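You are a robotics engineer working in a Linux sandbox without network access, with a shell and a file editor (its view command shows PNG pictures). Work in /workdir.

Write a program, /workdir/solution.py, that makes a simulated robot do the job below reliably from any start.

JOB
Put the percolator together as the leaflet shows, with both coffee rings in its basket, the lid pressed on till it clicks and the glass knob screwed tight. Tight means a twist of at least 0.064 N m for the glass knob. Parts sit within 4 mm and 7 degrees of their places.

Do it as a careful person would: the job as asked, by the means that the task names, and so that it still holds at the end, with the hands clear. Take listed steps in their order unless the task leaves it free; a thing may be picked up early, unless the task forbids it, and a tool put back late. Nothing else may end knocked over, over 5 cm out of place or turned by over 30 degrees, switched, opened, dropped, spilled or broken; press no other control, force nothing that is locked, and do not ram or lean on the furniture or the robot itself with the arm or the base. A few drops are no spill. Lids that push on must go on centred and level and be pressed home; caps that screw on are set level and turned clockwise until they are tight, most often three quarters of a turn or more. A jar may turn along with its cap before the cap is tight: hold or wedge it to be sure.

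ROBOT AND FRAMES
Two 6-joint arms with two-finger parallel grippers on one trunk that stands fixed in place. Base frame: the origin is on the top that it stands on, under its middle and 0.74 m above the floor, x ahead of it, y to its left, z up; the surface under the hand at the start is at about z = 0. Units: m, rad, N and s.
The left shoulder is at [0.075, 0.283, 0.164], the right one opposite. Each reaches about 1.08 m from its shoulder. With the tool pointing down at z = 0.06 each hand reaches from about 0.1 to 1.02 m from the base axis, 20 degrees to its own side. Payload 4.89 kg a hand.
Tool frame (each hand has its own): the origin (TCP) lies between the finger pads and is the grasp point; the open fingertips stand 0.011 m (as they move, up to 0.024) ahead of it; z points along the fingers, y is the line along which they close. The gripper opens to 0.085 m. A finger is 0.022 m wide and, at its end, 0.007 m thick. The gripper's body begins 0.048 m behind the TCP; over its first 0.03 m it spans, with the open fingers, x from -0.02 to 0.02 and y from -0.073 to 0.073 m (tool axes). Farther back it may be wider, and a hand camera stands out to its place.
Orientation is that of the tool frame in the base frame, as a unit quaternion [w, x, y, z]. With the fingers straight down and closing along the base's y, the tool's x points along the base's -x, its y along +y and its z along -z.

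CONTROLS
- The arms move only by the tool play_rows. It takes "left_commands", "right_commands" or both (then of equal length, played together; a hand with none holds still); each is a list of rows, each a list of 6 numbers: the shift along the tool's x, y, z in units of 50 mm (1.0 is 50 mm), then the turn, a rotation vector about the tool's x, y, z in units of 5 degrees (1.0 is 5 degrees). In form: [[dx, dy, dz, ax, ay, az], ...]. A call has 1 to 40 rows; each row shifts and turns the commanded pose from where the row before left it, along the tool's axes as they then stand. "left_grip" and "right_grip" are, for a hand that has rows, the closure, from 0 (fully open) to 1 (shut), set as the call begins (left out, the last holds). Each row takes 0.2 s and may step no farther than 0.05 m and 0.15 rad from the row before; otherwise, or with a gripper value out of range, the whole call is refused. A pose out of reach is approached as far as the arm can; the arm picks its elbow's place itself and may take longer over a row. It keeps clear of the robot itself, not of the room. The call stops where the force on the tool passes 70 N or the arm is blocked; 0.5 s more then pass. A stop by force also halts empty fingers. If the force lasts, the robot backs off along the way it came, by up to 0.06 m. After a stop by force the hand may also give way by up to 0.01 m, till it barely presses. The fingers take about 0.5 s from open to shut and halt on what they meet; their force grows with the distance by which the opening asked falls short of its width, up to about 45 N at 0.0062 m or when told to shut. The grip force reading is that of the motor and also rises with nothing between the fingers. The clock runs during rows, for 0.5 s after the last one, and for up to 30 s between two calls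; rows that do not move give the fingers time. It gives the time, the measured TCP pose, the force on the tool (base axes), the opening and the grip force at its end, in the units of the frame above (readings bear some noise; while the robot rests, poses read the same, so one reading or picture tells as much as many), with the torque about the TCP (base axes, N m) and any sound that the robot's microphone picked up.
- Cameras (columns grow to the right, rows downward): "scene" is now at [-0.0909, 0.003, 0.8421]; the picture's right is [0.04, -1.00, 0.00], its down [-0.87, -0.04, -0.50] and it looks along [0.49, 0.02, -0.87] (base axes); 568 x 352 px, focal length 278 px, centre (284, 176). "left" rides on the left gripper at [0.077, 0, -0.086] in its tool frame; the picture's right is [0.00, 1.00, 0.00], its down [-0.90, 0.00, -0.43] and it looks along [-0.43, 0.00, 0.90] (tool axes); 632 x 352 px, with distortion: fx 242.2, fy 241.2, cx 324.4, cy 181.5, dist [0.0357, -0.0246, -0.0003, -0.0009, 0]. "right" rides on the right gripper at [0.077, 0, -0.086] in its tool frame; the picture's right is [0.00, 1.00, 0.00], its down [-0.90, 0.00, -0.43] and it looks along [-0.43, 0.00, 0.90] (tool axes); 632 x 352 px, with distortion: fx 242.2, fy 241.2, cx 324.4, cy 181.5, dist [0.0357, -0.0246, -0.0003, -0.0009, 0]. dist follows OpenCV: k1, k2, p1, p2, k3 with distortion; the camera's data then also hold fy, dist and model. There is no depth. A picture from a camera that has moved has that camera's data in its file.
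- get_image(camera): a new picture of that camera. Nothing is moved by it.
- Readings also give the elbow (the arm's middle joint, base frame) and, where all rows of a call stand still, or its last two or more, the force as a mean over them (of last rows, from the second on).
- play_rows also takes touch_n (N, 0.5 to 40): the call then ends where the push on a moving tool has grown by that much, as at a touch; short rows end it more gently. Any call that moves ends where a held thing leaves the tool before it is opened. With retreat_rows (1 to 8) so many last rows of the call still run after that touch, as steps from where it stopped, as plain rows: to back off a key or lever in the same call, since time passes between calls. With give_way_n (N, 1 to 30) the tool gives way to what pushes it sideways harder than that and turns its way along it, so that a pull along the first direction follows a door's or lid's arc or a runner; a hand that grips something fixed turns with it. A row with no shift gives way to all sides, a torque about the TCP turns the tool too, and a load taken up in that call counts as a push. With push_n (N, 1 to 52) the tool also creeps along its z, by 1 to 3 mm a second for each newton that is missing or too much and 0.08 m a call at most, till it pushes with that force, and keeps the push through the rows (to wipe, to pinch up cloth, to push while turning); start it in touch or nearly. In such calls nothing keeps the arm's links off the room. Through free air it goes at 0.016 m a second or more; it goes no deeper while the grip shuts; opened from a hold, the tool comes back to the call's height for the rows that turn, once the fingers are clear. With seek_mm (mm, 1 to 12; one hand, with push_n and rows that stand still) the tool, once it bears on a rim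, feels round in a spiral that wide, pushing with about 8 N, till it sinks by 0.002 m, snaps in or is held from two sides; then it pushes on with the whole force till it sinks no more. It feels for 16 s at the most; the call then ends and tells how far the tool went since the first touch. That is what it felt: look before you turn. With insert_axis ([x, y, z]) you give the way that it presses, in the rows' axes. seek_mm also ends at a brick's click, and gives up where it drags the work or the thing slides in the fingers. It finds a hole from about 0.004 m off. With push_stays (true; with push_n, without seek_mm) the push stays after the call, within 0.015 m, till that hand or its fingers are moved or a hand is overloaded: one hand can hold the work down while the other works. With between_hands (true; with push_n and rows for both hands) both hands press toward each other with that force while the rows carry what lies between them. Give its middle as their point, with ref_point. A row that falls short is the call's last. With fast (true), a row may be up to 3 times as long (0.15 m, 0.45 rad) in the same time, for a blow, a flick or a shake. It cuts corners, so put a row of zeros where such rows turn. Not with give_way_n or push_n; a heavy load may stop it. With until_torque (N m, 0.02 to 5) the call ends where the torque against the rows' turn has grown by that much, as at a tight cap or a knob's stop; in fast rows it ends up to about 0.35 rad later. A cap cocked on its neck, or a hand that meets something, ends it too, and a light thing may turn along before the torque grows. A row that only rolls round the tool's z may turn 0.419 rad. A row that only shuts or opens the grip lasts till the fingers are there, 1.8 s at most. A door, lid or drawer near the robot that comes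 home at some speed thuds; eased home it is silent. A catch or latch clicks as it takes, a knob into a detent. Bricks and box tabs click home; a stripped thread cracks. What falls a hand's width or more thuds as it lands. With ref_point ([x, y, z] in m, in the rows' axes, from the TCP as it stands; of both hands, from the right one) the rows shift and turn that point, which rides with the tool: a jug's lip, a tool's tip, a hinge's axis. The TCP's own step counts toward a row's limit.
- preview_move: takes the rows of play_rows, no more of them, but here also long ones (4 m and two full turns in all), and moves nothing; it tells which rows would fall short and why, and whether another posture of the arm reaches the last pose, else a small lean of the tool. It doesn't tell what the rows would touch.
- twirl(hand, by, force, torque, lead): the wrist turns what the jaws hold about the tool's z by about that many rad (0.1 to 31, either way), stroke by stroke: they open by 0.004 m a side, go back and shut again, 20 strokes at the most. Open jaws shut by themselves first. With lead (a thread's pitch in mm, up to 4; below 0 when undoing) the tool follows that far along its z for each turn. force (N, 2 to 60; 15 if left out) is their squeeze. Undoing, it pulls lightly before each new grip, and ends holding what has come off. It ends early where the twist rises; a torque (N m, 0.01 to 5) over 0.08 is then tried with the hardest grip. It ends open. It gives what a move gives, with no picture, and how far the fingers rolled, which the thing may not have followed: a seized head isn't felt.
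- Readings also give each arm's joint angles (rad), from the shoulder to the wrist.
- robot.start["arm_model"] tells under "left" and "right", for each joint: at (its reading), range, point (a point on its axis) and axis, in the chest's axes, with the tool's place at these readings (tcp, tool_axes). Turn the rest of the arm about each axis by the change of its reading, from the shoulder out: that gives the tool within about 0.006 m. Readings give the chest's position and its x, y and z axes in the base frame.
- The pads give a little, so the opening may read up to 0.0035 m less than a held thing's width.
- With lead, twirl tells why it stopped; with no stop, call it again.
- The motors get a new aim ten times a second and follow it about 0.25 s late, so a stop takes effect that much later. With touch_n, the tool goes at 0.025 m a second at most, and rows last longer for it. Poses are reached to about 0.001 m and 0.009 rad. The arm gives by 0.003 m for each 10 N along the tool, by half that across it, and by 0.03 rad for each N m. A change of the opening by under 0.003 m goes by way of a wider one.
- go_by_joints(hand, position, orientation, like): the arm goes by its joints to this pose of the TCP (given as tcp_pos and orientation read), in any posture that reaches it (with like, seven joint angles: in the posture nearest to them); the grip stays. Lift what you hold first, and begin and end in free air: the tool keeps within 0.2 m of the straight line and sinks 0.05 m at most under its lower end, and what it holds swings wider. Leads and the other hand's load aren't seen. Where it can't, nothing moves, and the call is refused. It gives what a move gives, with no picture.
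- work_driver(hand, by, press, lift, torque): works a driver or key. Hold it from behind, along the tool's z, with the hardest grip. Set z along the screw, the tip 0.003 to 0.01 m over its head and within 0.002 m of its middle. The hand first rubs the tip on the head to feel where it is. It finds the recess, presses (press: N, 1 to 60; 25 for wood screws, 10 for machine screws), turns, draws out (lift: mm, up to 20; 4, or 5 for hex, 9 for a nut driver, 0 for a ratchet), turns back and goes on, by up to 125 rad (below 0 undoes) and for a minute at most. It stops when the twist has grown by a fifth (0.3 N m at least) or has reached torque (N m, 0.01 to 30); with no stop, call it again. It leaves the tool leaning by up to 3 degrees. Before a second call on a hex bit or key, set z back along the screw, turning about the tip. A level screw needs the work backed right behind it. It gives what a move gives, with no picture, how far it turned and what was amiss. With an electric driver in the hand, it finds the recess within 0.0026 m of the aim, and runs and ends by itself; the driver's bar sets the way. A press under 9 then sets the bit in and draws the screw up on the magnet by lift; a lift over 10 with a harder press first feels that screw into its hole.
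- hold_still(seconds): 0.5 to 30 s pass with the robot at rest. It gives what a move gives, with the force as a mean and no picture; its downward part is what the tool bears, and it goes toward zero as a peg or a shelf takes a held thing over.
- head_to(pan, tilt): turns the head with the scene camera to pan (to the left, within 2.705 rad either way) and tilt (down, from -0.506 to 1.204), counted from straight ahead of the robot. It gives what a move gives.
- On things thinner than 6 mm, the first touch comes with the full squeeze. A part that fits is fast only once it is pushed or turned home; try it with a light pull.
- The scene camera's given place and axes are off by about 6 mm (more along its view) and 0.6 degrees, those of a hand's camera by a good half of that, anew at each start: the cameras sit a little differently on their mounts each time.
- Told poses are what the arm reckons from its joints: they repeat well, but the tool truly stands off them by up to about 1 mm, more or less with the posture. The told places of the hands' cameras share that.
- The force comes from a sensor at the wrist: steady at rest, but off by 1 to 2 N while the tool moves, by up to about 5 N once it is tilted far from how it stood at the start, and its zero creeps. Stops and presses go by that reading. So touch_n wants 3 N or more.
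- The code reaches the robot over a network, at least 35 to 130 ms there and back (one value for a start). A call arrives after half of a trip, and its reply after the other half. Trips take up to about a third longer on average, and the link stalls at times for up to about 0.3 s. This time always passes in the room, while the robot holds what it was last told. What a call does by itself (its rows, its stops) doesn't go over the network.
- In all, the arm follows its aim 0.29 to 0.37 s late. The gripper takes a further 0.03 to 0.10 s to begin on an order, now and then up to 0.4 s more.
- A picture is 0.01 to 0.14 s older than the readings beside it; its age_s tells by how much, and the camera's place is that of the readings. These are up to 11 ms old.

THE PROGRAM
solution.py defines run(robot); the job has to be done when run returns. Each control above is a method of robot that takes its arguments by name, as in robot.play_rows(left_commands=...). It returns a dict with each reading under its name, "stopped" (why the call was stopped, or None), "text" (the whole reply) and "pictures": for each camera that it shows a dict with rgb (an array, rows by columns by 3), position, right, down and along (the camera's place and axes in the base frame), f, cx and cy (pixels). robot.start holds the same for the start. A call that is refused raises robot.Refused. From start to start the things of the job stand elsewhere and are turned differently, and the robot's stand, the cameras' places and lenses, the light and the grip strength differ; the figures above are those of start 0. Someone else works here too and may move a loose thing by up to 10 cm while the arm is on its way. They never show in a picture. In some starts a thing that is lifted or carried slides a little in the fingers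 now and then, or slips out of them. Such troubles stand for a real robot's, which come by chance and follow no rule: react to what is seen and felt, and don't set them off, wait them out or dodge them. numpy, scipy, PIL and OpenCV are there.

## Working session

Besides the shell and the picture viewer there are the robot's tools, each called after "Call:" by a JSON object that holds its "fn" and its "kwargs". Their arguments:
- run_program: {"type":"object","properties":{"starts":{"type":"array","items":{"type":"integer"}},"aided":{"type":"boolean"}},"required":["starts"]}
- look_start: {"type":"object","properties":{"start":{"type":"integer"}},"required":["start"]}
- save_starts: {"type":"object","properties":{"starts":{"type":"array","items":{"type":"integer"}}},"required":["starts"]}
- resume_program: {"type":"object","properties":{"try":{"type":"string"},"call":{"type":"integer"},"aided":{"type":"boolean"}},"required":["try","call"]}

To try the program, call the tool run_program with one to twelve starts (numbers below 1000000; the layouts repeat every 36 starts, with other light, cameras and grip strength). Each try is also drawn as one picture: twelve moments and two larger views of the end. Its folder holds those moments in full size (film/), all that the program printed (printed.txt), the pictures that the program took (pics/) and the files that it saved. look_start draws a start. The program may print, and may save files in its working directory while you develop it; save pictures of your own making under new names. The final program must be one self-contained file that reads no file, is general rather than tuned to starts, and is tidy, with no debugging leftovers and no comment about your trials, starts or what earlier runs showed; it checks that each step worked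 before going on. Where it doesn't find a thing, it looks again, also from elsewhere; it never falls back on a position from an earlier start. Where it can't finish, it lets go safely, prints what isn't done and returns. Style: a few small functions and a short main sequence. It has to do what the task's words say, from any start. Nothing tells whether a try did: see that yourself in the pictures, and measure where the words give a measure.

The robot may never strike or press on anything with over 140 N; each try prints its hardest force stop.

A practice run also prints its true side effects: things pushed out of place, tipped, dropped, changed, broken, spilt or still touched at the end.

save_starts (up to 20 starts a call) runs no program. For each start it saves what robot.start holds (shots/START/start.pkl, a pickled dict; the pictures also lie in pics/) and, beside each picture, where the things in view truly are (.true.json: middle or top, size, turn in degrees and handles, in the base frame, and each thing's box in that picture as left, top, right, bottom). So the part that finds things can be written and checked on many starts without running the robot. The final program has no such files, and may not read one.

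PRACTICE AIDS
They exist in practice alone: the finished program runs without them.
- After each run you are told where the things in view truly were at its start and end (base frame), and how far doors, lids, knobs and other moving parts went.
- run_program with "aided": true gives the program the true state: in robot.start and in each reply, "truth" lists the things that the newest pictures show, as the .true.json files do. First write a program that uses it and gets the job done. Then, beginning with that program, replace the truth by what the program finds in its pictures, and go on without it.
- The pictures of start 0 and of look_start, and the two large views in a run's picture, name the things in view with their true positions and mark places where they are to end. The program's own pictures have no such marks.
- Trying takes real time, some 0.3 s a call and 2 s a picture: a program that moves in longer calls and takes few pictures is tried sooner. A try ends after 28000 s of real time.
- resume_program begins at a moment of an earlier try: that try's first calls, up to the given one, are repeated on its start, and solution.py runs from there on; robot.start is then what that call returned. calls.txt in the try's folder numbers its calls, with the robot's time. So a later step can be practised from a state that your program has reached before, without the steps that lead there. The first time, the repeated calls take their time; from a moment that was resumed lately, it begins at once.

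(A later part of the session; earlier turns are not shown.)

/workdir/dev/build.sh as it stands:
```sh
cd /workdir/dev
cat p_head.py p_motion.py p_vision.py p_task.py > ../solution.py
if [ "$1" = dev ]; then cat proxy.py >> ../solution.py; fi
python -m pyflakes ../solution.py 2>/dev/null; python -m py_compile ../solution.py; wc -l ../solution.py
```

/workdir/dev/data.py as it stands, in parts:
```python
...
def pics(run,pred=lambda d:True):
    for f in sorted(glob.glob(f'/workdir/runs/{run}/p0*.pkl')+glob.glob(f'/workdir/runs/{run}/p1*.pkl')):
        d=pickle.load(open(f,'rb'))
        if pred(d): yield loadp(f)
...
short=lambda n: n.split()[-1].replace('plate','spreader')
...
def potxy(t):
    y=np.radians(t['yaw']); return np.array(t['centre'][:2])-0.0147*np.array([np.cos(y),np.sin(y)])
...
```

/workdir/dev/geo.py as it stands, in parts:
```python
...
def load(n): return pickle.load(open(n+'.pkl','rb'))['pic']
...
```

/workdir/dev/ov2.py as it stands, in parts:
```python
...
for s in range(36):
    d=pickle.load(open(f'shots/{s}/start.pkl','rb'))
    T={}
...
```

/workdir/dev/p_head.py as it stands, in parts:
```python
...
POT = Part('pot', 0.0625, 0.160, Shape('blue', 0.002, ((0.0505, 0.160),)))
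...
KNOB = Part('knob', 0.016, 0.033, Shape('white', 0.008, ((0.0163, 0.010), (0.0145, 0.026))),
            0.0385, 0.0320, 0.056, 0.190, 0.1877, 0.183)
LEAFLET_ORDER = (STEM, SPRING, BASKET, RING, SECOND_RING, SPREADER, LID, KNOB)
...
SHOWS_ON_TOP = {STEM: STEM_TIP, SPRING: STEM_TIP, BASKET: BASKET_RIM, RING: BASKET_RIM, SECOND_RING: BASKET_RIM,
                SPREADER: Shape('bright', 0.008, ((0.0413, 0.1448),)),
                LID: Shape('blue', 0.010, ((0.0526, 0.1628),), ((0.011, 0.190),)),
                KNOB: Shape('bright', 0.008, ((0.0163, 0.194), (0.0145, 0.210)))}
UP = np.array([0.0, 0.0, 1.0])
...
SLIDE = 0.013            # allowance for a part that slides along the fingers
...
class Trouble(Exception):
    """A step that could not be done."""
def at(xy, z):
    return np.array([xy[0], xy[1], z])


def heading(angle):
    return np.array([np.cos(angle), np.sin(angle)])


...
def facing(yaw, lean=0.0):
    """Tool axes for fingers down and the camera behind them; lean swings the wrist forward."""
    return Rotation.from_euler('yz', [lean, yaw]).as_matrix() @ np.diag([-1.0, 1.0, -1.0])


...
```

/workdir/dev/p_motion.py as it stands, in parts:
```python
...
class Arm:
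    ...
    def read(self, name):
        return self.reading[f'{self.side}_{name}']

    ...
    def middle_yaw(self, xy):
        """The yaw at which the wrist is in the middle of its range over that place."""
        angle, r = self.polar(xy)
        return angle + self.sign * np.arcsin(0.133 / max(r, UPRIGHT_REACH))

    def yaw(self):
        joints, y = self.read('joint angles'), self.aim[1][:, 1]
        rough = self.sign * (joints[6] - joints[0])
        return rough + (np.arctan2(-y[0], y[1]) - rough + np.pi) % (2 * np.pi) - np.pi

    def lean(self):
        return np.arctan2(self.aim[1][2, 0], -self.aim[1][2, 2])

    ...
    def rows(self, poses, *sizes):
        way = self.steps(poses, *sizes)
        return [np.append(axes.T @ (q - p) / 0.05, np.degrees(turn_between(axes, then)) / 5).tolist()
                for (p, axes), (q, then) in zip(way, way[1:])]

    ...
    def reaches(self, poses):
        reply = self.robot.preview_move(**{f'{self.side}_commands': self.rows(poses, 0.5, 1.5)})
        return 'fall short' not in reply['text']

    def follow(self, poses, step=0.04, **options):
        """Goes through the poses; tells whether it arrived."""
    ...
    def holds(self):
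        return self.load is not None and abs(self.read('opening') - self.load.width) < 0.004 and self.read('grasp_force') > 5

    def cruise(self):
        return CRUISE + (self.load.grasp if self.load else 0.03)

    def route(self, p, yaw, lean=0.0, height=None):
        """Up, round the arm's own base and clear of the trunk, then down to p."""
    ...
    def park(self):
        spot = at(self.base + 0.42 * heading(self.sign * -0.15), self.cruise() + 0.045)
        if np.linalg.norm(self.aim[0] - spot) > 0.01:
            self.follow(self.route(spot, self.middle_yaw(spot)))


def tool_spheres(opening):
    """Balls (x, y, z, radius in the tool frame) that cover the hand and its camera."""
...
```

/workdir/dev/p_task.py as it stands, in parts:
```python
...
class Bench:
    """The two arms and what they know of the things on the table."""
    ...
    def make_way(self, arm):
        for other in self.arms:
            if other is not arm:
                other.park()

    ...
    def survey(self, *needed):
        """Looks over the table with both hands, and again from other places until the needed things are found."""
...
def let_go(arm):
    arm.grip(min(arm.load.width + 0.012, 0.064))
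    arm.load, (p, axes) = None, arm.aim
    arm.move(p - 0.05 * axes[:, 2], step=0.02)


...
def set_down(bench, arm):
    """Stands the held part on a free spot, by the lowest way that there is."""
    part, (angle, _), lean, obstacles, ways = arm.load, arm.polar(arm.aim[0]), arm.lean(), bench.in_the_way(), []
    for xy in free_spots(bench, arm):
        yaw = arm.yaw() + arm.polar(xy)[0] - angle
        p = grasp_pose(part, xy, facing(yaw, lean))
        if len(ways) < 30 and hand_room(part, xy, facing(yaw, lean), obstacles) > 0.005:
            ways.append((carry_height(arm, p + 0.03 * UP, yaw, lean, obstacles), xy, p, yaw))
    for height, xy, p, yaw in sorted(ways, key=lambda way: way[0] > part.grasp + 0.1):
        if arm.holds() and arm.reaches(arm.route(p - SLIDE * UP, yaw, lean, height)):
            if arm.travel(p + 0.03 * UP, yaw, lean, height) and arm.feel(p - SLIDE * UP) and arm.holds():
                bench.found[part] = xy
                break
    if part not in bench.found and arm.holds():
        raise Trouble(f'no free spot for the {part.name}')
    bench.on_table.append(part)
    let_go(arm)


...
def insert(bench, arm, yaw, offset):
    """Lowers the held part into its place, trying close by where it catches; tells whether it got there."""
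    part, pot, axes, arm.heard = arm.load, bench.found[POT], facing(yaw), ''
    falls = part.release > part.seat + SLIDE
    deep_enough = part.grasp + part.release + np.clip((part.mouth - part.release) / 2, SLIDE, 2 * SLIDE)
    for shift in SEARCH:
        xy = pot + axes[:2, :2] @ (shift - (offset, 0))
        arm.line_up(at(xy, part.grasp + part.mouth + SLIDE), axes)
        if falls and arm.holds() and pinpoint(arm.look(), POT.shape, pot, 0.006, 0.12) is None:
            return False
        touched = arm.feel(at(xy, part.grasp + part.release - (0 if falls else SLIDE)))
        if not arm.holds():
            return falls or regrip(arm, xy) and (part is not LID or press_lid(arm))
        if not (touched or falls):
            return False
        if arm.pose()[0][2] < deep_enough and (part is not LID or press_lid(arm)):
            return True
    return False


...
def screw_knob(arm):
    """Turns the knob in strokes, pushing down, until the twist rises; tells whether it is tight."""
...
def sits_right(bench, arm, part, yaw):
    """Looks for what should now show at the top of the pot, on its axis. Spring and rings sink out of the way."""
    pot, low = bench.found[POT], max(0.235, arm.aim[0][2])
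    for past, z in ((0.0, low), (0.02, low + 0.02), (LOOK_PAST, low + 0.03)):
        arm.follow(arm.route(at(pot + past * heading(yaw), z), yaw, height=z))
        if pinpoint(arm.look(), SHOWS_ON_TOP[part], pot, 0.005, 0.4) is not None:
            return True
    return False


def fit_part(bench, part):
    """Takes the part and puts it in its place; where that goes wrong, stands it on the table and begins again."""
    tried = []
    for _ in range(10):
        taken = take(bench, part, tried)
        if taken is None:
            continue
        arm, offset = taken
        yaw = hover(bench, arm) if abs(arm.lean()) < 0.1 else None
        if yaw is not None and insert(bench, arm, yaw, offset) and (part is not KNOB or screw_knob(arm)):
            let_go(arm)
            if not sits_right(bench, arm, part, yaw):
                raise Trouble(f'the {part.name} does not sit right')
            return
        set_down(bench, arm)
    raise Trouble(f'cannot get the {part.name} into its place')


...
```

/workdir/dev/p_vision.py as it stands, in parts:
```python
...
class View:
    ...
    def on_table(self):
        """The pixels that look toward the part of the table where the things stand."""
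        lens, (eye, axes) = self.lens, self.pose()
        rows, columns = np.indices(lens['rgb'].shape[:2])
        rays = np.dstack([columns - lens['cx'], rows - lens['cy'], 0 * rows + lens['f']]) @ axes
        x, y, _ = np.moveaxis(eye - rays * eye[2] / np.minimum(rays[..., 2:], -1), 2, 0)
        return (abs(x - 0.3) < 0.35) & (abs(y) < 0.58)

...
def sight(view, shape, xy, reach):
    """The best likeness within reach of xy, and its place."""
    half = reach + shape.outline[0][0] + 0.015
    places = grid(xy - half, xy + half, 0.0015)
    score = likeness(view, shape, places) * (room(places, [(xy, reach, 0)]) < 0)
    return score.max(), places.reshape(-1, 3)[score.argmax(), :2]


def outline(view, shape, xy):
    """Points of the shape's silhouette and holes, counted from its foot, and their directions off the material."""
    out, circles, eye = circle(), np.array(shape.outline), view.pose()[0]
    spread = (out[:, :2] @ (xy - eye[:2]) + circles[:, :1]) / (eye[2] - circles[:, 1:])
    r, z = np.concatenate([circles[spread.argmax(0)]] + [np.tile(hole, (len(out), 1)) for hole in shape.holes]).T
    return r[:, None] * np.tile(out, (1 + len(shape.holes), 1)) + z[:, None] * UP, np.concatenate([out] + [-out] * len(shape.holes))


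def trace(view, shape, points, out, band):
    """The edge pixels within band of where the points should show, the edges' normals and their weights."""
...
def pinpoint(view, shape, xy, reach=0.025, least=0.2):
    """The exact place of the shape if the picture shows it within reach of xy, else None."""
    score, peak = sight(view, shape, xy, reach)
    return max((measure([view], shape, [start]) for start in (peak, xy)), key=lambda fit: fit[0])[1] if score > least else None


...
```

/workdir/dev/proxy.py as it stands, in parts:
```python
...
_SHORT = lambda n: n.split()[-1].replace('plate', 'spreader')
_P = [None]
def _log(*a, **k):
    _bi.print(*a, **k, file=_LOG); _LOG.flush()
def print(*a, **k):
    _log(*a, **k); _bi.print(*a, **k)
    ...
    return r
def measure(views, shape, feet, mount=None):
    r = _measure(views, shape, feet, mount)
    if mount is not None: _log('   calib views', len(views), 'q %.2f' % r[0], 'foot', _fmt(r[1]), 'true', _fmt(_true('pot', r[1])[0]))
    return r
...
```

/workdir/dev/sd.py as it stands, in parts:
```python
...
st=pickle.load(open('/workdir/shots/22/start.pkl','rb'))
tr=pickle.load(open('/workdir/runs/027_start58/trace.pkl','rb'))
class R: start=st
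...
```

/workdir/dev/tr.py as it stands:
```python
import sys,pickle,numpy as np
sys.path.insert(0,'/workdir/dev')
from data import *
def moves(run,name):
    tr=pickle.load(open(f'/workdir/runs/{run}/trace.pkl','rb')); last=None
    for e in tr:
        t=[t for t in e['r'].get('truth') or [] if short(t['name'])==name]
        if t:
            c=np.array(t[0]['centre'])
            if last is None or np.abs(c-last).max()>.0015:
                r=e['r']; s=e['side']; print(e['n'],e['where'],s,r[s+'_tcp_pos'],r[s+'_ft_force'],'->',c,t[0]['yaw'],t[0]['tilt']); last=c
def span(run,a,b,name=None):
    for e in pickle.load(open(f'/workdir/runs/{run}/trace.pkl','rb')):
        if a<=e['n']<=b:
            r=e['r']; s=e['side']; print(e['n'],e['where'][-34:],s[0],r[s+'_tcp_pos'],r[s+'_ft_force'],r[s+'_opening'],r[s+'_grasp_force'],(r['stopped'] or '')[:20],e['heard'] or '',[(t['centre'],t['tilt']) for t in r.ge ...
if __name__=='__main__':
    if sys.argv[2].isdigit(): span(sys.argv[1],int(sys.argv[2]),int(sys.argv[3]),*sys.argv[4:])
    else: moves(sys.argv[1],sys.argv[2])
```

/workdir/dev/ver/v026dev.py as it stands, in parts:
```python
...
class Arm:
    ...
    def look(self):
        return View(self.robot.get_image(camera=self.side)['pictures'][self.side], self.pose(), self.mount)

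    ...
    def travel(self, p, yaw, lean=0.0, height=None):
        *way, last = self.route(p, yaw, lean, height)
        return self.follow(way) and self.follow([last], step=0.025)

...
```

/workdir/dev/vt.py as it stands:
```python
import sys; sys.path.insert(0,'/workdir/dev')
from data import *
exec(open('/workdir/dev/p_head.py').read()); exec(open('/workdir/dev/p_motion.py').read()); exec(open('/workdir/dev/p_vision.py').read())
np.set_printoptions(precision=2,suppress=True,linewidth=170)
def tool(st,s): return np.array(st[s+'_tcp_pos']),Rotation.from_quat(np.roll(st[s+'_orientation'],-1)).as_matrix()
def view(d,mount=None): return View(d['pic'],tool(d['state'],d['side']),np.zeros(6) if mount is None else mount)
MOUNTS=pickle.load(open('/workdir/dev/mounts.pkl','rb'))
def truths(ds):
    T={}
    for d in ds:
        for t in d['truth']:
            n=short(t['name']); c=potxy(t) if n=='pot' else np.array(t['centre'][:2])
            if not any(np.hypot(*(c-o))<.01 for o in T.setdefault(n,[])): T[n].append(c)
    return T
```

```bash
cd /workdir; python dev/rep.py 028 2>&1 | cut -c1-330; grep -h 'regrip\|inject' runs/028_start6/log.txt; grep -A6 -B2 'regrip' runs/028_start6/log.txt | cut -c1-170 | tail -42
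```

```text
028_start2 | locates | 3 | setdowns | 3 | #321 see approach lid h 0.090 s 0.03 q 0.05 NONE err [-29.1, -46.5] z 0.0 tilt 0 | #321 take lid -> None | #381 hover right -> None
028_start4 | locates | 4 | setdowns | 4 | #112 hover left -> None | #224 see approach ring h 0.066 s 0.09 q 0.11 NONE err [-49.2, -59.0] z 0.0 tilt 0 | #224 take first ring -> None | #292 plan_grasp right first ring -> None | #312 take first ring -> None
028_start58 | locates | 3 | setdowns | 3 | #264 t=407.4 [second ring]>set_down>travel [0.3659, 0.4604, 0.0604] w=0.0  the held thing left the tool; the commanded p
028_start6 | locates | 4 | setdowns | 2 | #166 see approach basket h 0.101 s 0.00 q 0.04 NONE err [-96.3, -54.2] z 0.0 tilt 0 | #166 take basket -> None | #208 t=364.3 [basket]>hover>travel [0.3533, 0.2272, 0.2801] w=0.0 ['heard: thud'] the held thing left the tool; the commanded p | #208 hover left -> None
028_start61 | locates | 3 | setdowns | 2 | #147 take spring -> None
028_start62 | locates | 3 | setdowns | 4 | #162 see approach spring h 0.075 s 0.01 q 0.11 NONE err [-14.3, -80.5] z 0.0 tilt 0 | #162 take spring -> None
028_start63 | locates | 2 | setdowns | 2
028_start64 | locates | 2 | setdowns | 1
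028_start65 | locates | 2 | setdowns | 1
028_start66 | locates | 3 | setdowns | 1 | #219 see approach ring h 0.072 s 0.02 q 0.05 NONE err [-22.1, -33.1] z 0.0 tilt 0 | #219 take first ring -> None
028_start67 | locates | 3 | setdowns | 3 | #175 t=298.7 [basket]>hover>travel [0.3932, -0.0067, 0.2803] w=0.0 ['heard: thud'] the held thing left the tool; the commanded p | #175 hover left -> None
028_start7 | locates | 2 | setdowns | 1 | Stopped: injected. Not in place: first ring, second ring, spreader, lid, knob
approach basket 47 s min 0.49 med 0.76 q min 0.160 x 0.3±0.7 (2.5) y -0.1±0.6 (1.7)
approach knob 45 s min 0.62 med 0.77 q min 0.560 x 0.1±0.6 (1.3) y 0.1±0.6 (1.8)
approach lid 41 s min 0.82 med 0.86 q min 0.660 x 0.0±0.4 (1.0) y -0.0±0.7 (1.2)
approach ring 108 s min 0.37 med 0.68 q min 0.190 x 0.1±0.6 (2.5) y 0.1±0.5 (1.7)
approach spreader 39 s min 0.46 med 0.77 q min 0.500 x 0.4±0.4 (1.2) y 0.3±0.6 (1.5)
approach spring 50 s min 0.47 med 0.66 q min 0.610 x 0.0±0.4 (0.9) y -0.2±0.4 (0.9)
approach stem 39 s min 0.46 med 0.67 q min 0.500 x 0.4±0.7 (2.1) y 0.2±0.5 (1.3)
calib  24 s min 12.00 med 12.00 q min 0.510 x 0.0±0.0 (0.0) y 0.0±0.0 (0.0)
hover lid 11 s min 0.68 med 0.76 q min 0.530 x -0.1±0.4 (1.2) y -0.0±0.5 (1.2)
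hover pot 81 s min 0.39 med 0.65 q min 0.380 x -0.1±0.4 (1.0) y 0.1±0.4 (1.2)
insert pot 34 s min 0.25 med 0.30 q min 0.340 x -0.4±0.4 (1.1) y 0.2±0.3 (0.7)
knob torque z 11 s min 0.13 med 0.17 q min 0.220 x 0.0±0.0 (0.0) y 0.0±0.0 (0.0)
sits_right basket 34 s min 0.84 med 0.89 q min 0.630 x -0.0±0.4 (0.8) y 0.1±0.3 (0.9)
sits_right knob 11 s min 0.60 med 0.71 q min 0.620 x 0.2±0.5 (0.9) y -0.2±0.5 (1.0)
sits_right lid 11 s min 0.58 med 0.78 q min 0.520 x -0.1±0.3 (0.6) y -0.1±0.6 (1.1)
sits_right spreader 11 s min 0.88 med 0.93 q min 0.850 x -0.0±0.4 (0.8) y 0.2±0.7 (1.6)
sits_right stem 24 s min 0.84 med 0.90 q min 0.850 x 0.9±0.4 (1.6) y 0.1±0.4 (0.8)
inject 6
#264 regrip left -> True
#385 regrip right -> True
#421 regrip right -> True
#458 regrip right -> True
   #252 see hover pot h 0.280 s 0.61 q 0.55 shift 0.5 err [0.4, -0.4] z 0.0 tilt 0
#253 hover left -> -0.8448
#264 regrip left -> True
#264 insert left -> True tcp [0.2673, -0.0133, 0.148] torque [0.05, -0.02, 0.0]
   #268 see sits_right basket h 0.235 s 0.92 q 0.69 shift 1.6 err [-0.0, -0.1] z 0.088 tilt 0
#268 sits_right left basket -> True
#269 plan_grasp left first ring -> (-0.1682, 0)
   #273 see approach ring h 0.211 s 0.70 q 0.46 shift 0.9 err [0.8, -0.8] z 0.0 tilt 0
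   #275 see approach ring h 0.122 s 0.63 q 0.54 shift 0.8 err [0.2, -0.1] z 0.0 tilt 0
--
   #373 see hover pot h 0.254 s 0.57 q 0.51 shift 0.0 err [0.1, 0.3] z 0.0 tilt 0
#374 hover right -> 0.8047
#385 regrip right -> True
#385 insert right -> True tcp [0.2668, -0.0134, 0.1713] torque [0.07, -0.03, 0.03]
   #389 see sits_right spreader h 0.236 s 0.93 q 0.88 shift 0.9 err [-0.5, 0.8] z 0.136 tilt 0
#389 sits_right right spreader -> True
#390 plan_grasp right lid -> (0.6933, 0)
   #394 see approach lid h 0.232 s 0.88 q 0.78 shift 0.7 err [-0.3, 0.1] z 0.0 tilt 0
   #396 see approach lid h 0.142 s 0.87 q 0.75 shift 0.2 err [-0.2, 0.0] z 0.0 tilt 0
--
   #409 see hover pot h 0.272 s 0.62 q 0.52 shift 0.5 err [-0.4, 0.3] z 0.0 tilt 0
#410 hover right -> 0.8048
#421 regrip right -> True
   #422 t=723.1 fit_part[lid]>insert>press_lid [0.2673, -0.0122, 0.1969] w=0.04 ['heard: snap'] 
#422 press_lid right -> True tcp [0.2673, -0.0122, 0.1969] torque [0.07, 0.03, 0.01]
#422 insert right -> True tcp [0.2673, -0.0122, 0.1969] torque [0.07, 0.03, 0.01]
   #426 see sits_right lid h 0.238 s 0.77 q 0.66 shift 0.3 err [-0.6, -0.1] z 0.152 tilt 0
#426 sits_right right lid -> True
#427 plan_grasp right knob -> (0.08686, 0)
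--
   #446 see hover lid h 0.258 s 0.76 q 0.65 shift 0.2 err [0.2, -0.1] z 0.152 tilt 0
#447 hover right -> 3.505
#458 regrip right -> True
#458 insert right -> True tcp [0.2673, -0.0129, 0.2264] torque [0.04, -0.05, 0.03]
   #472 t=820.7 fit_part[knob]>screw_knob>roll [0.2669, -0.0122, 0.2218] w=0.0312  the torque grew by the amount asked; the comm
#478 tighten right -> True
#478 screw_knob right -> True tcp [0.2674, -0.0118, 0.2211] torque [0.05, -0.05, 0.17]
   #482 see sits_right knob h 0.264 s 0.75 q 0.84 shift 1.3 err [0.5, -0.3] z 0.183 tilt 0
#482 sits_right right knob -> True
```

```bash
cd /workdir; sed -n '/#224 take/,/#3[3-9][0-9] take/p' runs/028_start4/log.txt | cut -c1-250 | grep -v ' see '; echo; grep 'locate' runs/028_start61/log.txt | grep -o 'spring:[^]]*'; python dev/tr.py 028_start61 138 148 spring 2>&1 | cut -c1-200 | head -20
```

```text
#224 take first ring -> None
#245 locate -> {spreader:[0.2485, -0.2648], lid:[0.4121, -0.3009], first ring:[0.3033, 0.3272], second ring:[0.068, 0.123], pot:[0.3076, -0.0473], knob:[0.0829, -0.1879]}
#254 plan_grasp right first ring -> (0.6859, -0.4)
#269 take first ring -> (right, -0.007856)
   #273 t=456.7 fit_part[first ring]>set_down>feel>move [0.2338, 0.2141, 0.0303] w=0.0596  the force on the tool changed by as much as w
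#275 set_down right -> None at [0.2184, 0.2009, 0.0763] top 0.076
#292 plan_grasp right first ring -> None
#306 plan_grasp left first ring -> (-0.521, 0.4)
   #311 t=474.5 fit_part[first ring]>take>grasp>approach>feel>move [0.2841, 0.1966, 0.1275] w=0.076  the force on the tool changed by as much as w
#312 take first ring -> None
#334 locate -> {spreader:[0.2488, -0.2645], lid:[0.4124, -0.3006], second ring:[0.0677, 0.1236], pot:[0.3077, -0.047], knob:[0.0849, -0.1865], first ring:[0.2394, 0.2202]}
#336 plan_grasp right first ring -> (2.496, 0)
#351 take first ring -> (right, 0.0002338)

spring:[0.1879, 0.2106
spring:[0.1851, 0.2122
spring:[0.1539, 0.1191
139 ing]>take>grasp>approach>feel>move l [0.1932, 0.1989, 0.0705] [0.0, -0.4, 0.6] 0.034 0.1   [([0.185, 0.212, 0.01], 0)]
141 rt[spring]>take>grasp>line_up>move l [0.192, 0.2, 0.065] [0.0, -0.4, 0.7] 0.034 0.0   [([0.165, 0.15, 0.01], 0)]
142 rt[spring]>take>grasp>line_up>move l [0.1919, 0.2009, 0.0617] [0.0, 0.2, 0.6] 0.034 0.1   [([0.154, 0.119, 0.01], 0)]
143 rt[spring]>take>grasp>line_up>move l [0.191, 0.2018, 0.0598] [0.2, -0.3, 0.6] 0.034 0.0   [([0.154, 0.119, 0.01], 0)]
144 rt[spring]>take>grasp>line_up>move l [0.1909, 0.2029, 0.0563] [0.0, 0.1, 0.1] 0.034 0.0   [([0.154, 0.119, 0.01], 0)]
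145 _part[spring]>take>grasp>feel>move l [0.1872, 0.2082, 0.0318] [-0.2, 0.2, 0.4] 0.034 0.0   [([0.154, 0.119, 0.01], 0)]
146 fit_part[spring]>take>grasp>grip l [0.1871, 0.2083, 0.0318] [-0.1, 0.2, 0.4] 0.0 18.2   [([0.154, 0.119, 0.01], 0)]
147 fit_part[spring]>take>grasp>grip l [0.1872, 0.2083, 0.0317] [-0.2, 0.2, 0.5] 0.034 0.0   [([0.154, 0.119, 0.01], 0)]
148 [spring]>take>survey>make_way>park l [0.4743, 0.3584, 0.3597] [0.3, -0.6, -0.5] 0.034 0.0   [([0.154, 0.119, 0.01], 0)]
```

```bash
cd /workdir; python - <<'E'
import pickle
tr=pickle.load(open('runs/028_start4/trace.pkl','rb'))
for e in tr:
    if 268<=e['n']<=318: r=e['r']; print(e['n'],e['where'][-45:],e['side'][0],'L',r['left_tcp_pos'],'R',r['right_tcp_pos'],r[e['side']+'_ft_force'],(r['stopped'] or '')[:50])
E
sed -n '276,312p' runs/028_start4/calls.txt | awk '{printf "%s:%s ",$1,substr($4,1,4)}'
```

```text
268 fit_part[first ring]>take>grasp>grip r L [0.4767, 0.3559, 0.3606] R [0.2965, 0.3234, 0.0299] [1.2, 0.5, 2.3] 
269 fit_part[first ring]>take>grasp>move r L [0.4767, 0.3559, 0.3605] R [0.297, 0.3231, 0.0591] [0.8, 0.3, -1.3] 
271 fit_part[first ring]>set_down>travel r L [0.4767, 0.3559, 0.3605] R [0.2335, 0.2145, 0.0612] [0.6, 1.1, -0.1] 
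272 fit_part[first ring]>set_down>travel r L [0.4767, 0.3559, 0.3605] R [0.2336, 0.2146, 0.0595] [0.9, 0.0, -0.3] 
273 fit_part[first ring]>set_down>feel>move r L [0.4767, 0.356, 0.3605] R [0.2338, 0.2141, 0.0303] [1.1, 0.5, 1.5] stopped in row 8 (right hand): the force on the to
274 fit_part[first ring]>set_down>let_go>grip r L [0.4767, 0.3559, 0.3605] R [0.233, 0.2139, 0.0301] [1.0, -0.3, 0.0] 
275 fit_part[first ring]>set_down>let_go>move r L [0.4767, 0.3559, 0.3605] R [0.2184, 0.2009, 0.0763] [0.5, 0.7, -0.7] 
293 fit_part[first ring]>take>make_way>park r L [0.4767, 0.3559, 0.3605] R [0.2187, 0.2011, 0.0813] [0.6, 0.0, -1.1] 
307 fit_part[first ring]>take>grasp>grip l L [0.4767, 0.3559, 0.3605] R [0.2187, 0.2011, 0.0813] [0.1, -0.3, -0.1] 
308 t_part[first ring]>take>grasp>approach>travel l L [0.3076, 0.1814, 0.3145] R [0.2187, 0.2011, 0.0813] [0.2, 1.1, 1.2] 
309 t_part[first ring]>take>grasp>approach>travel l L [0.3081, 0.1811, 0.1947] R [0.2187, 0.2011, 0.0813] [-0.2, 0.6, 0.9] 
311 art[first ring]>take>grasp>approach>feel>move l L [0.2841, 0.1966, 0.1275] R [0.2186, 0.201, 0.0816] [-0.3, 1.0, 1.5] stopped in row 17 (left hand): the force on the to
313 it_part[first ring]>take>survey>make_way>park l L [0.4741, 0.3562, 0.3602] R [0.2185, 0.201, 0.0811] [0.0, -0.8, -0.1] 
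314 fit_part[first ring]>take>survey r L [0.4741, 0.3562, 0.3602] R [0.4557, -0.4601, 0.3149] [1.0, 0.2, -0.4] 
316 fit_part[first ring]>take>survey r L [0.4741, 0.3562, 0.3602] R [0.4393, -0.238, 0.315] [0.3, -0.4, -0.5] 
318 fit_part[first ring]>take>survey r L [0.4741, 0.3561, 0.3602] R [0.239, -0.1424, 0.3151] [0.4, 0.3, -0.6] 
276:prev 277:prev 278:prev 279:prev 280:prev 281:prev 282:prev 283:prev 284:prev 285:prev 286:prev 287:prev 288:prev 289:prev 290:prev 291:prev 292:prev 293:play 294:prev 295:prev 296:prev 297:prev 298:prev 299:prev 300:prev 301:prev 302:prev 303:prev 304:prev 305:prev 306:prev 307:play 308:play 309:play 310:get_ 311:play 312:get_ 
```

```bash
cd /workdir; cp solution.py dev/ver/v028dev.py; cat dev/p_head.py dev/p_motion.py dev/p_vision.py dev/p_task.py > solution.py; cat >> solution.py <<'E'


def run(robot):
    b = Bench(robot); a = b.arms[0]
    spot = at(a.base + 0.42 * heading(a.sign * -0.15), a.cruise() + 0.045)
    way = a.route(spot, a.middle_yaw(spot))
    print(a.aim[0], a.yaw(), a.lean(), [np.round(p, 3).tolist() for p, _ in way])
    print(robot.preview_move(right_commands=a.rows(way, 0.04))['text'][:900])
    print(len(a.rows(way, 0.04)), a.follow(way)); print(a.reading['text'][:900])
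E
```

```text
(no output)
```

Call:
{"fn": "resume_program", "kwargs": {"try": "runs/028_start4", "call": 275}}

```text
start 4: the program ran to its end; ended at 461 s after 2 calls; force stops 0; side effects: none; picture: runs/029_start4/film.png
truly, at the start (base frame, m): percolator pot middle [0.294, -0.053, 0.08], turned -158.0 degrees; pump stem middle [0.307, 0.196, 0.084], turned -51.0 degrees; basket spring middle [0.388, 0.07, 0.01], turned -89.0 degrees; coffee basket middle [0.431, 0.157, 0.027], turned 90.0 degrees; coffee filter ring middle [0.304, 0.327, 0.011], turned -117.0 degrees; coffee filter ring middle [0.112, 0.171, 0.011], turned -6.0 degrees; spreader plate middle [0.249, -0.266, 0.011], turned 33.0 degrees; percolator lid middle [0.412, -0.302, 0.019], turned 49.0 degrees; glass knob middle [0.083, -0.188, 0.016], turned -175.0 degrees; percolator leaflet middle [0.67, -0.088, 0.133], turned -91.0 degrees
truly, at the end (base frame, m): percolator pot middle [0.294, -0.053, 0.08], turned -158.0 degrees; pump stem middle [0.308, -0.047, 0.088], turned -67.0 degrees; basket spring middle [0.308, -0.047, 0.078], turned 33.0 degrees; coffee basket middle [0.307, -0.047, 0.115], turned 83.0 degrees; coffee filter ring middle [0.24, 0.22, 0.011], turned -114.0 degrees; coffee filter ring middle [0.069, 0.123, 0.011], turned -6.0 degrees; spreader plate middle [0.249, -0.266, 0.011], turned 33.0 degrees; percolator lid middle [0.412, -0.302, 0.019], turned 49.0 degrees; glass knob middle [0.083, -0.188, 0.016], turned -175.0 degrees
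[0.2186 0.2008 0.0762] 0.7180579264322979 -0.39956564847450204 [[0.219, 0.201, 0.315], [0.32, 0.125, 0.322], [0.399, 0.035, 0.33], [0.453, -0.064, 0.337], [0.483, -0.166, 0.345], [0.49, -0.265, 0.352], [0.475, -0.357, 0.36], [0.475, -0.357, 0.36]]
right hand would fall short: row 1, 2, 3, 4, 5, 6 (row 1: the arm would meet the other arm; short by 0.036 m and 0.0 rad; another posture of the arm reaches the last pose)
27 False
t: 461.0
left_tcp_pos: [0.4765, 0.3561, 0.3604]
left_orientation: [0.001, -0.085, 0.996, -0.001]
left_ft_force: [0.7, -0.3, -0.4]
left_wrist_torque: [0.05, 0.12, -0.01]
left_opening: 0.0188
left_grasp_force: 0.1
left_joint angles: [-0.173, -0.22, 0.0, 1.73, 1.513, 1.569, -0.002]
left_elbow: [-0.03, 0.3969, 0.5791]
right_tcp_pos: [0.2183, 0.2012, 0.0802]
right_orientation: [0.184, -0.344, 0.918, 0.072]
right_ft_force: [1.0, 0.1, -1.2]
right_wrist_torque: [0.06, 0.08, 0.03]
right_opening: 0.0644
right_grasp_force: 0.1
right_joint angles: [1.175, 0.442, 0.0, 1.925, 2.731, 1.74, 0.428]
right_elbow: [0.1238, -0.2501, 0.548]
right hand out of reach, approached as far as the arm can: row 1 (row 1: the arm would meet the other arm; short by 0.036 m and 0.0 rad)
right joints allow a turn about the tool's z of: [0.0, 0.0]
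chest position: [-0.0001, 0.0001, 0.1641]
chest axes: [[1.0, 0.0, 0.0], [0.0
```

```bash
cd /workdir; python - <<'E'
import pickle,glob,numpy as np
n=0
for d in sorted(glob.glob('runs/02[2-8]_*')):
    try: tr=pickle.load(open(d+'/trace.pkl','rb'))
    except Exception: continue
    for i,e in enumerate(tr):
        if e['where'].endswith('park') and not (i+1<len(tr) and tr[i+1]['where']==e['where'] and tr[i+1]['side']==e['side']):
            n+=1; p=np.array(e['r'][e['side']+'_tcp_pos']); s=1 if e['side']=='left' else -1
            if np.hypot(p[0]-.475,p[1]-s*.357)>.008: print(d,e['n'],e['where'],e['side'],p,e['r']['stopped'])
print(n)
E
```

```text
runs/028_start4 293 fit_part[first ring]>take>make_way>park right [0.2187 0.2011 0.0813] None
500
```

```bash
cd /workdir; python - <<'E'
import pickle,glob,numpy as np
for d in ['022_start22','027_start58','022_start25','028_start61','022_start26','028_start62']:
    tr=pickle.load(open('runs/'+d+'/trace.pkl','rb')); print(d,tr[0]['r']['right_tcp_pos'])
P=[]
for s in range(36):
    st=pickle.load(open(f'shots/{s}/start.pkl','rb')); P.append(st['left_tcp_pos']+st['right_tcp_pos'])
P=np.array(P); print(P.min(0),P.max(0), np.sort(P[:,1]-P[:,4])[:6])
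p='dev/p_motion.py'; s=open(p).read()
s=s.replace('''            self.follow(self.route(spot, self.middle_yaw(spot)))
''','''            self.follow(self.route(spot, self.middle_yaw(spot)))
        if np.linalg.norm(self.aim[0] - spot) > 0.05:
            raise Trouble(f'the {self.side} arm cannot get out of the way')
''')
open(p,'w').write(s)
p='dev/p_task.py'; s=open(p).read()
s=s.replace('''        if arm.holds() and arm.reaches(arm.route(p - SLIDE * UP, yaw, lean, height)):
''','''        up_again = (at(p, arm.cruise()), facing(yaw, lean))
        if arm.holds() and arm.reaches(arm.route(p - SLIDE * UP, yaw, lean, height) + [up_again]):
''')
open(p,'w').write(s)
E
```

```text
022_start22 [0.5211, -0.2085, 0.3594]
027_start58 [0.5146, -0.2235, 0.4023]
022_start25 [0.5942, -0.3767, 0.3419]
028_start61 [0.5901, -0.2685, 0.3133]
022_start26 [0.5291, -0.2725, 0.2987]
028_start62 [0.4726, -0.3024, 0.3789]
[ 0.2937 -0.0056  0.2718  0.3269 -0.5396  0.168 ] [0.6635 0.7632 0.4077 0.6453 0.0694 0.405 ] [0.3521 0.3646 0.3654 0.3871 0.4063 0.4108]
```

```bash
cd /workdir; cat > dev/moves.py <<'E'
import pickle,glob,sys,numpy as np
sys.path.insert(0,'/workdir/dev')
from data import short
for d in sorted(sum([glob.glob(f'/workdir/runs/{p}*') for p in sys.argv[1:]],[])):
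    try: tr=pickle.load(open(d+'/trace.pkl','rb'))
    except Exception: continue
    last={}; done=False
    for i,e in enumerate(tr):
        r=e['r']; s=e['side']
        for t in r.get('truth') or []:
            n=short(t['name']); c=np.array(t['centre'])
            if n=='ring' or n=='leaflet': continue
            if n in last and np.hypot(*(c-last[n][0])[:2])>.012 and abs(c[2]-last[n][0][2])<.002 and t['foot_top_z'][0]<.003 and i-last[n][1]<2 and not done:
                p0=np.array(tr[i-1]['r'][s+'_tcp_pos']); p=np.array(r[s+'_tcp_pos'])
                print(d[-11:],e['n'],n,e['where'][-40:],'d before %.3f after %.3f'%(np.linalg.norm(p0-last[n][0]),np.linalg.norm(p-last[n][0])),'t',r['t']); done=True
            last[n]=(c,i)
E
python dev/moves.py 017 021 022 025 026 027 028
```

```text
/017_start5 20 pot calib d before 0.266 after 0.168 t 37.5
021_start13 138 basket fit_part[basket]>take>approach>feel>move d before 0.122 after 0.073 t 249.1
021_start15 111 basket fit_part[spring]>take>approach>feel>move d before 0.144 after 0.117 t 201.7
022_start18 330 spreader t_part[spreader]>take>approach>feel>move d before 0.113 after 0.064 t 540.7
022_start29 310 lid fit_part[lid]>take>approach>feel>move d before 0.122 after 0.073 t 480.2
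025_start36 133 spring fit_part[spring]>take>approach>feel>move d before 0.114 after 0.064 t 228.1
025_start37 133 spring fit_part[spring]>take>approach>feel>move d before 0.113 after 0.063 t 217.9
025_start41 284 spreader t_part[spreader]>take>approach>feel>move d before 0.113 after 0.062 t 454.5
026_start38 165 basket rt[basket]>take>grasp>approach>feel>move d before 0.125 after 0.075 t 282.6
026_start42 165 basket rt[basket]>take>grasp>approach>feel>move d before 0.123 after 0.073 t 267.3
026_start47 311 lid _part[lid]>take>grasp>approach>feel>move d before 0.123 after 0.074 t 483.8
027_start49 208 basket rt[basket]>take>grasp>approach>feel>move d before 0.124 after 0.074 t 366.0
/027_start5 134 spring rt[spring]>take>grasp>approach>feel>move d before 0.113 after 0.065 t 240.3
027_start50 144 spring fit_part[spring]>take>grasp>line_up>move d before 0.051 after 0.048 t 231.5
/028_start2 320 lid _part[lid]>take>grasp>approach>feel>move d before 0.122 after 0.072 t 492.5
/028_start6 165 basket sket]>take>grasp>approach>feel>feel>move d before 0.124 after 0.074 t 279.8
028_start61 141 spring fit_part[spring]>take>grasp>line_up>move d before 0.062 after 0.057 t 230.2
028_start62 161 spring rt[spring]>take>grasp>approach>feel>move d before 0.114 after 0.065 t 256.2
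```

```bash
cd /workdir; cat dev/data.py | head -30; cat > dev/b8.py <<'E'
import sys; sys.path.insert(0,'/workdir/dev')
from vt import *
import glob,collections
from multiprocessing import Pool
def one(run):
    out=[]
    for f in sorted(glob.glob(run+'/p*.pkl')):
        d=pickle.load(open(f,'rb'))
        if 'sits_right' not in d['where']: continue
        d['pic']['rgb']=cv2.imdecode(d['pic']['rgb'],1)
        pot=[potxy(t) for t in d['truth'] if short(t['name'])=='pot']
        if not pot: continue
        v=view(d,d['mount']); out.append((d['where'].split('[')[1].split(']')[0], sight(v,POT.shape,pot[0],.006)[0], sight(v,POT.shape,pot[0]+[.05,.05],.006)[0]))
    return out
R=collections.defaultdict(list)
for o in Pool(4).map(one,sorted(glob.glob('/workdir/runs/02[678]_*'))):
    for k,*s in o: R[k].append(s)
for k,s in R.items(): s=np.array(s); print(k,len(s),np.sort(s[:,0])[:3],np.median(s[:,0]).round(2),'false',s[:,1].max().round(2))
E
python dev/b8.py
```

```text
import pickle,glob,cv2,numpy as np,sys
sys.path.insert(0,'/workdir/dev')
def loadp(f):
    d=pickle.load(open(f,'rb')); p=d['pic']
    if p['rgb'].ndim<3: p['rgb']=cv2.imdecode(p['rgb'],1)
    d['file']=f
    return d
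def pics(run,pred=lambda d:True):
    for f in sorted(glob.glob(f'/workdir/runs/{run}/p0*.pkl')+glob.glob(f'/workdir/runs/{run}/p1*.pkl')):
        d=pickle.load(open(f,'rb'))
        if pred(d): yield loadp(f)
def bgr(d): return d['pic']['rgb'][...,::-1].copy()
short=lambda n: n.split()[-1].replace('plate','spreader')
import json
def layout(s):
    out=[]
    for f in sorted(glob.glob(f'/workdir/shots/{s}/pics/*.true.json')):
        T=json.load(open(f))
        T=T if isinstance(T,list) else [v for v in T.values() if isinstance(v,list) and v and isinstance(v[0],dict)][0] if any(isinstance(v,list) and v and isinstance(v[0],dict) for v in T.values()) else []
        for t in T:
            c=t.get('centre') or t.get('middle')
            if not any(o['name']==t['name'] and np.allclose(o['centre'],c,atol=.002) for o in out): out.append(dict(t,centre=c))
    return out
def potxy(t):
    y=np.radians(t['yaw']); return np.array(t['centre'][:2])-0.0147*np.array([np.cos(y),np.sin(y)])
RUNS=[f'016_start{s}' for s in (1,23,21,2)]+[f'017_start{s}' for s in range(3,13)]
def target(d,name):
    """truth entry of the part that the picture is about"""
    s=d['side']; p=np.array(d['state'][s+'_tcp_pos']); c=[t for t in d['truth'] if short(t['name'])==name]
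    if not c: return None
stem 36 [0.47 0.48 0.5 ] 0.59 false 0.04
spring 35 [0.5  0.53 0.53] 0.63 false 0.05
basket 35 [0.46 0.46 0.46] 0.59 false 0.01
first ring 34 [0.58 0.6  0.68] 0.79 false 0.02
second ring 34 [0.56 0.59 0.68] 0.79 false 0.02
spreader 34 [0.45 0.47 0.47] 0.58 false 0.0
lid 34 [0.2  0.26 0.28] 0.35 false 0.01
knob 33 [0.26 0.26 0.29] 0.38 false 0.02
```

```bash
cd /workdir; python - <<'E'
p='dev/p_vision.py'; s=open(p).read()
s=s.replace('''def outline(view, shape, xy):''','''def shows(view, shape, xy, least):
    return sight(view, shape, xy, 0.0055)[0] > least


def outline(view, shape, xy):''')
open(p,'w').write(s)
p='dev/p_task.py'; s=open(p).read()
s=s.replace("if falls and arm.holds() and pinpoint(arm.look(), POT.shape, pot, 0.006, 0.12) is None:","if falls and arm.holds() and not shows(arm.look(), POT.shape, pot, 0.1):")
s=s.replace('''        if pinpoint(arm.look(), SHOWS_ON_TOP[part], pot, 0.005, 0.4) is not None:
''','''        view = arm.look()
        if shows(view, POT.shape, pot, 0.1) and shows(view, SHOWS_ON_TOP[part], pot, 0.4):
''')
old=s[s.index("        if yaw is not None and insert(bench"):s.index("    raise Trouble(f'cannot get the")]
new='''        if yaw is None or not insert(bench, arm, yaw, offset) or part is KNOB and not screw_knob(arm):
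            set_down(bench, arm)
            continue
        let_go(arm)
        if sits_right(bench, arm, part, yaw) or bench.survey(POT) or sits_right(bench, arm, part, yaw):
            return
        bench.on_table.append(part)
'''
s=s.replace(old,new)
open(p,'w').write(s)
E
grep -h 'held thing left' runs/0{17,21,22,25,26,27,28}_*/log.txt | sed 's/.*fit_part//' | cut -c1-70
```

```text
  #243 t=324.9 take[lid]>travel [0.1385, -0.1781, 0.2373] w=0.0  stopp
[basket]>hover>travel [0.2318, -0.0096, 0.344] w=0.0 ['heard: thud'] t
[lid]>set_down>travel [0.1399, -0.1676, 0.3358] w=0.0 ['heard: thud'] 
[lid]>hover>travel [0.4843, -0.118, 0.3362] w=0.0 ['heard: thud'] the 
[spring]>set_down>travel [0.4251, 0.4834, 0.1954] w=0.0 ['heard: thud'
[basket]>hover>travel [0.3276, 0.3643, 0.0902] w=0.0  the held thing l
[knob]>set_down>carry>travel [0.0991, -0.1655, 0.2585] w=0.0 ['heard: 
[first ring]>hover>travel [0.1222, 0.1523, 0.2507] w=0.0 ['heard: thud
[basket]>set_down>travel [0.3654, 0.3995, 0.0905] w=0.0  the held thin
[basket]>hover>travel [0.3168, 0.3497, 0.2716] w=0.0  the held thing l
[stem]>hover>travel [0.3531, -0.0478, 0.3802] w=0.0 ['heard: thud'] th
[second ring]>set_down>travel [0.3659, 0.4604, 0.0604] w=0.0  the held
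[basket]>hover>travel [0.3533, 0.2272, 0.2801] w=0.0 ['heard: thud'] t
[basket]>hover>travel [0.3932, -0.0067, 0.2803] w=0.0 ['heard: thud'] 
```

```bash
cd /workdir; python - <<'E'
p='dev/p_task.py'; s=open(p).read()
s=s.replace('''        if sits_right(bench, arm, part, yaw) or bench.survey(POT) or sits_right(bench, arm, part, yaw):
''','''        if sits_right(bench, arm, part, yaw) or sits_right_elsewhere(bench, arm, part, yaw):
''')
s=s.replace('''def fit_part(bench, part):''','''def sits_right_elsewhere(bench, arm, part, yaw):
    """Finds the pot anew, in case it has been moved, and looks there."""
    bench.survey(POT)
    bench.make_way(arm)
    return arm.travel(at(bench.found[POT], part.grasp + part.release + 0.05), yaw) and sits_right(bench, arm, part, yaw)


def fit_part(bench, part):''')
open(p,'w').write(s)
p='dev/proxy.py'; s=open(p).read()
s=s.replace('''def measure(views, shape, feet''','''_shows = shows
def shows(view, shape, xy0, least):
    r = _shows(view, shape, xy0, least)
    name = 'pot' if shape is POT.shape else next(_SHORT(p.name) for p in LEAFLET_ORDER if SHOWS_ON_TOP[p] is shape)
    _log(f"   #{_P[0].n} see {_sys._getframe(1).f_code.co_name} {name} h {view.tool_pose[0][2]:.3f} s {sight(view, shape, xy0, 0.0055)[0]:.2f} q 0.00 {'shift 0' if r else 'NONE'} err [0.0, 0.0] z 0 tilt 0")
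    return r
def measure(views, shape, feet''')
open(p,'w').write(s)
E
cat dev/b2.py | head -40; grep -c locate runs/026_start40/log.txt; grep 'locate' runs/026_start40/log.txt | tail -3 | cut -c1-150
```

```text
"""survey: locate on the first ten pictures"""
import sys,re,collections,os; sys.path.insert(0,'/workdir/dev')
from vt import *
from multiprocessing import Pool
cv2.setNumThreads(1)
def one(run):
    ds=list(pics(run,lambda d:d['where']=='survey>look'))[:10]; T=truths(ds)
    M={s:next(pics(run,lambda d:d['side']==s and 'fit_part' in d['where']),{'mount':np.zeros(6)})['mount'] for s in ('left','right')}
    vs=[view(d,M[d['side']]) for d in ds]; lf=find_leaflet(vs); F=locate(vs,[POT,*LEAFLET_ORDER],lf+[TRUNK],[])
    out=[]
    for p in [POT,*LEAFLET_ORDER]:
        c=T.get(p.name.split()[-1]); 
        if p not in F: out.append((p.name,None,0)); continue
        s=np.sort([sight(v,p.shape,F[p],.005)[0] for v in vs])[-3:].mean()
        out.append((p.name,min(distance(F[p],x) for x in c)*1000 if c else np.nan,s))
    t=[t for d in ds for t in d['truth'] if t['name']=='percolator leaflet'][0]
    return run,out,1000*distance(np.mean([o[0] for o in lf],0),t['centre'])
if __name__=='__main__':
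    runs=[os.path.basename(r) for p in sys.argv[1:] for r in sorted(glob.glob(f'/workdir/runs/{p}*'))]
    R=Pool().map(one,runs)
    for run,out,l in R:
        bad=[(n,e and round(e,1)) for n,e,s in out if e is None or e>5]
        if bad or l>15: print(run,bad,'leaflet %.0f'%l)
    for i,(n,*_) in enumerate(R[0][1]): print(n,np.sort([r[1][i][2] for r in R])[:4],end=' ')
3
#22 locate -> {spreader:[0.2494, -0.2637], first ring:[0.1159, 0.1708], pot:[0.3074, -0.0458], lid:[0.4131, -0.3001], basket:[0.4326, 0.1568], stem:[0
#96 locate -> {spreader:[0.248, -0.2648], pot:[0.3077, -0.047], first ring:[0.1125, 0.1715], second ring:[0.3036, 0.3278], basket:[0.4308, 0.1573], li
#386 locate -> {pot:[0.3081, -0.0472], knob:[0.0258, -0.1861]}
```

```bash
cd /workdir; python - <<'E'
import sys; sys.path.insert(0,'/workdir/dev')
from vt import *
ds=[d for d in pics('026_start40',lambda d:'knob' in d['where'] and 'survey' in d['where'])][:10]
print(np.sort([sight(view(d,d['mount']),POT.shape,np.array([.3077,-.047]),.005)[0] for d in ds]))
E
sh dev/build.sh dev
```

```text
[ 0.   -0.   -0.    0.09  0.35  0.36  0.41  0.42  0.52  0.57]
931 ../solution.py
```

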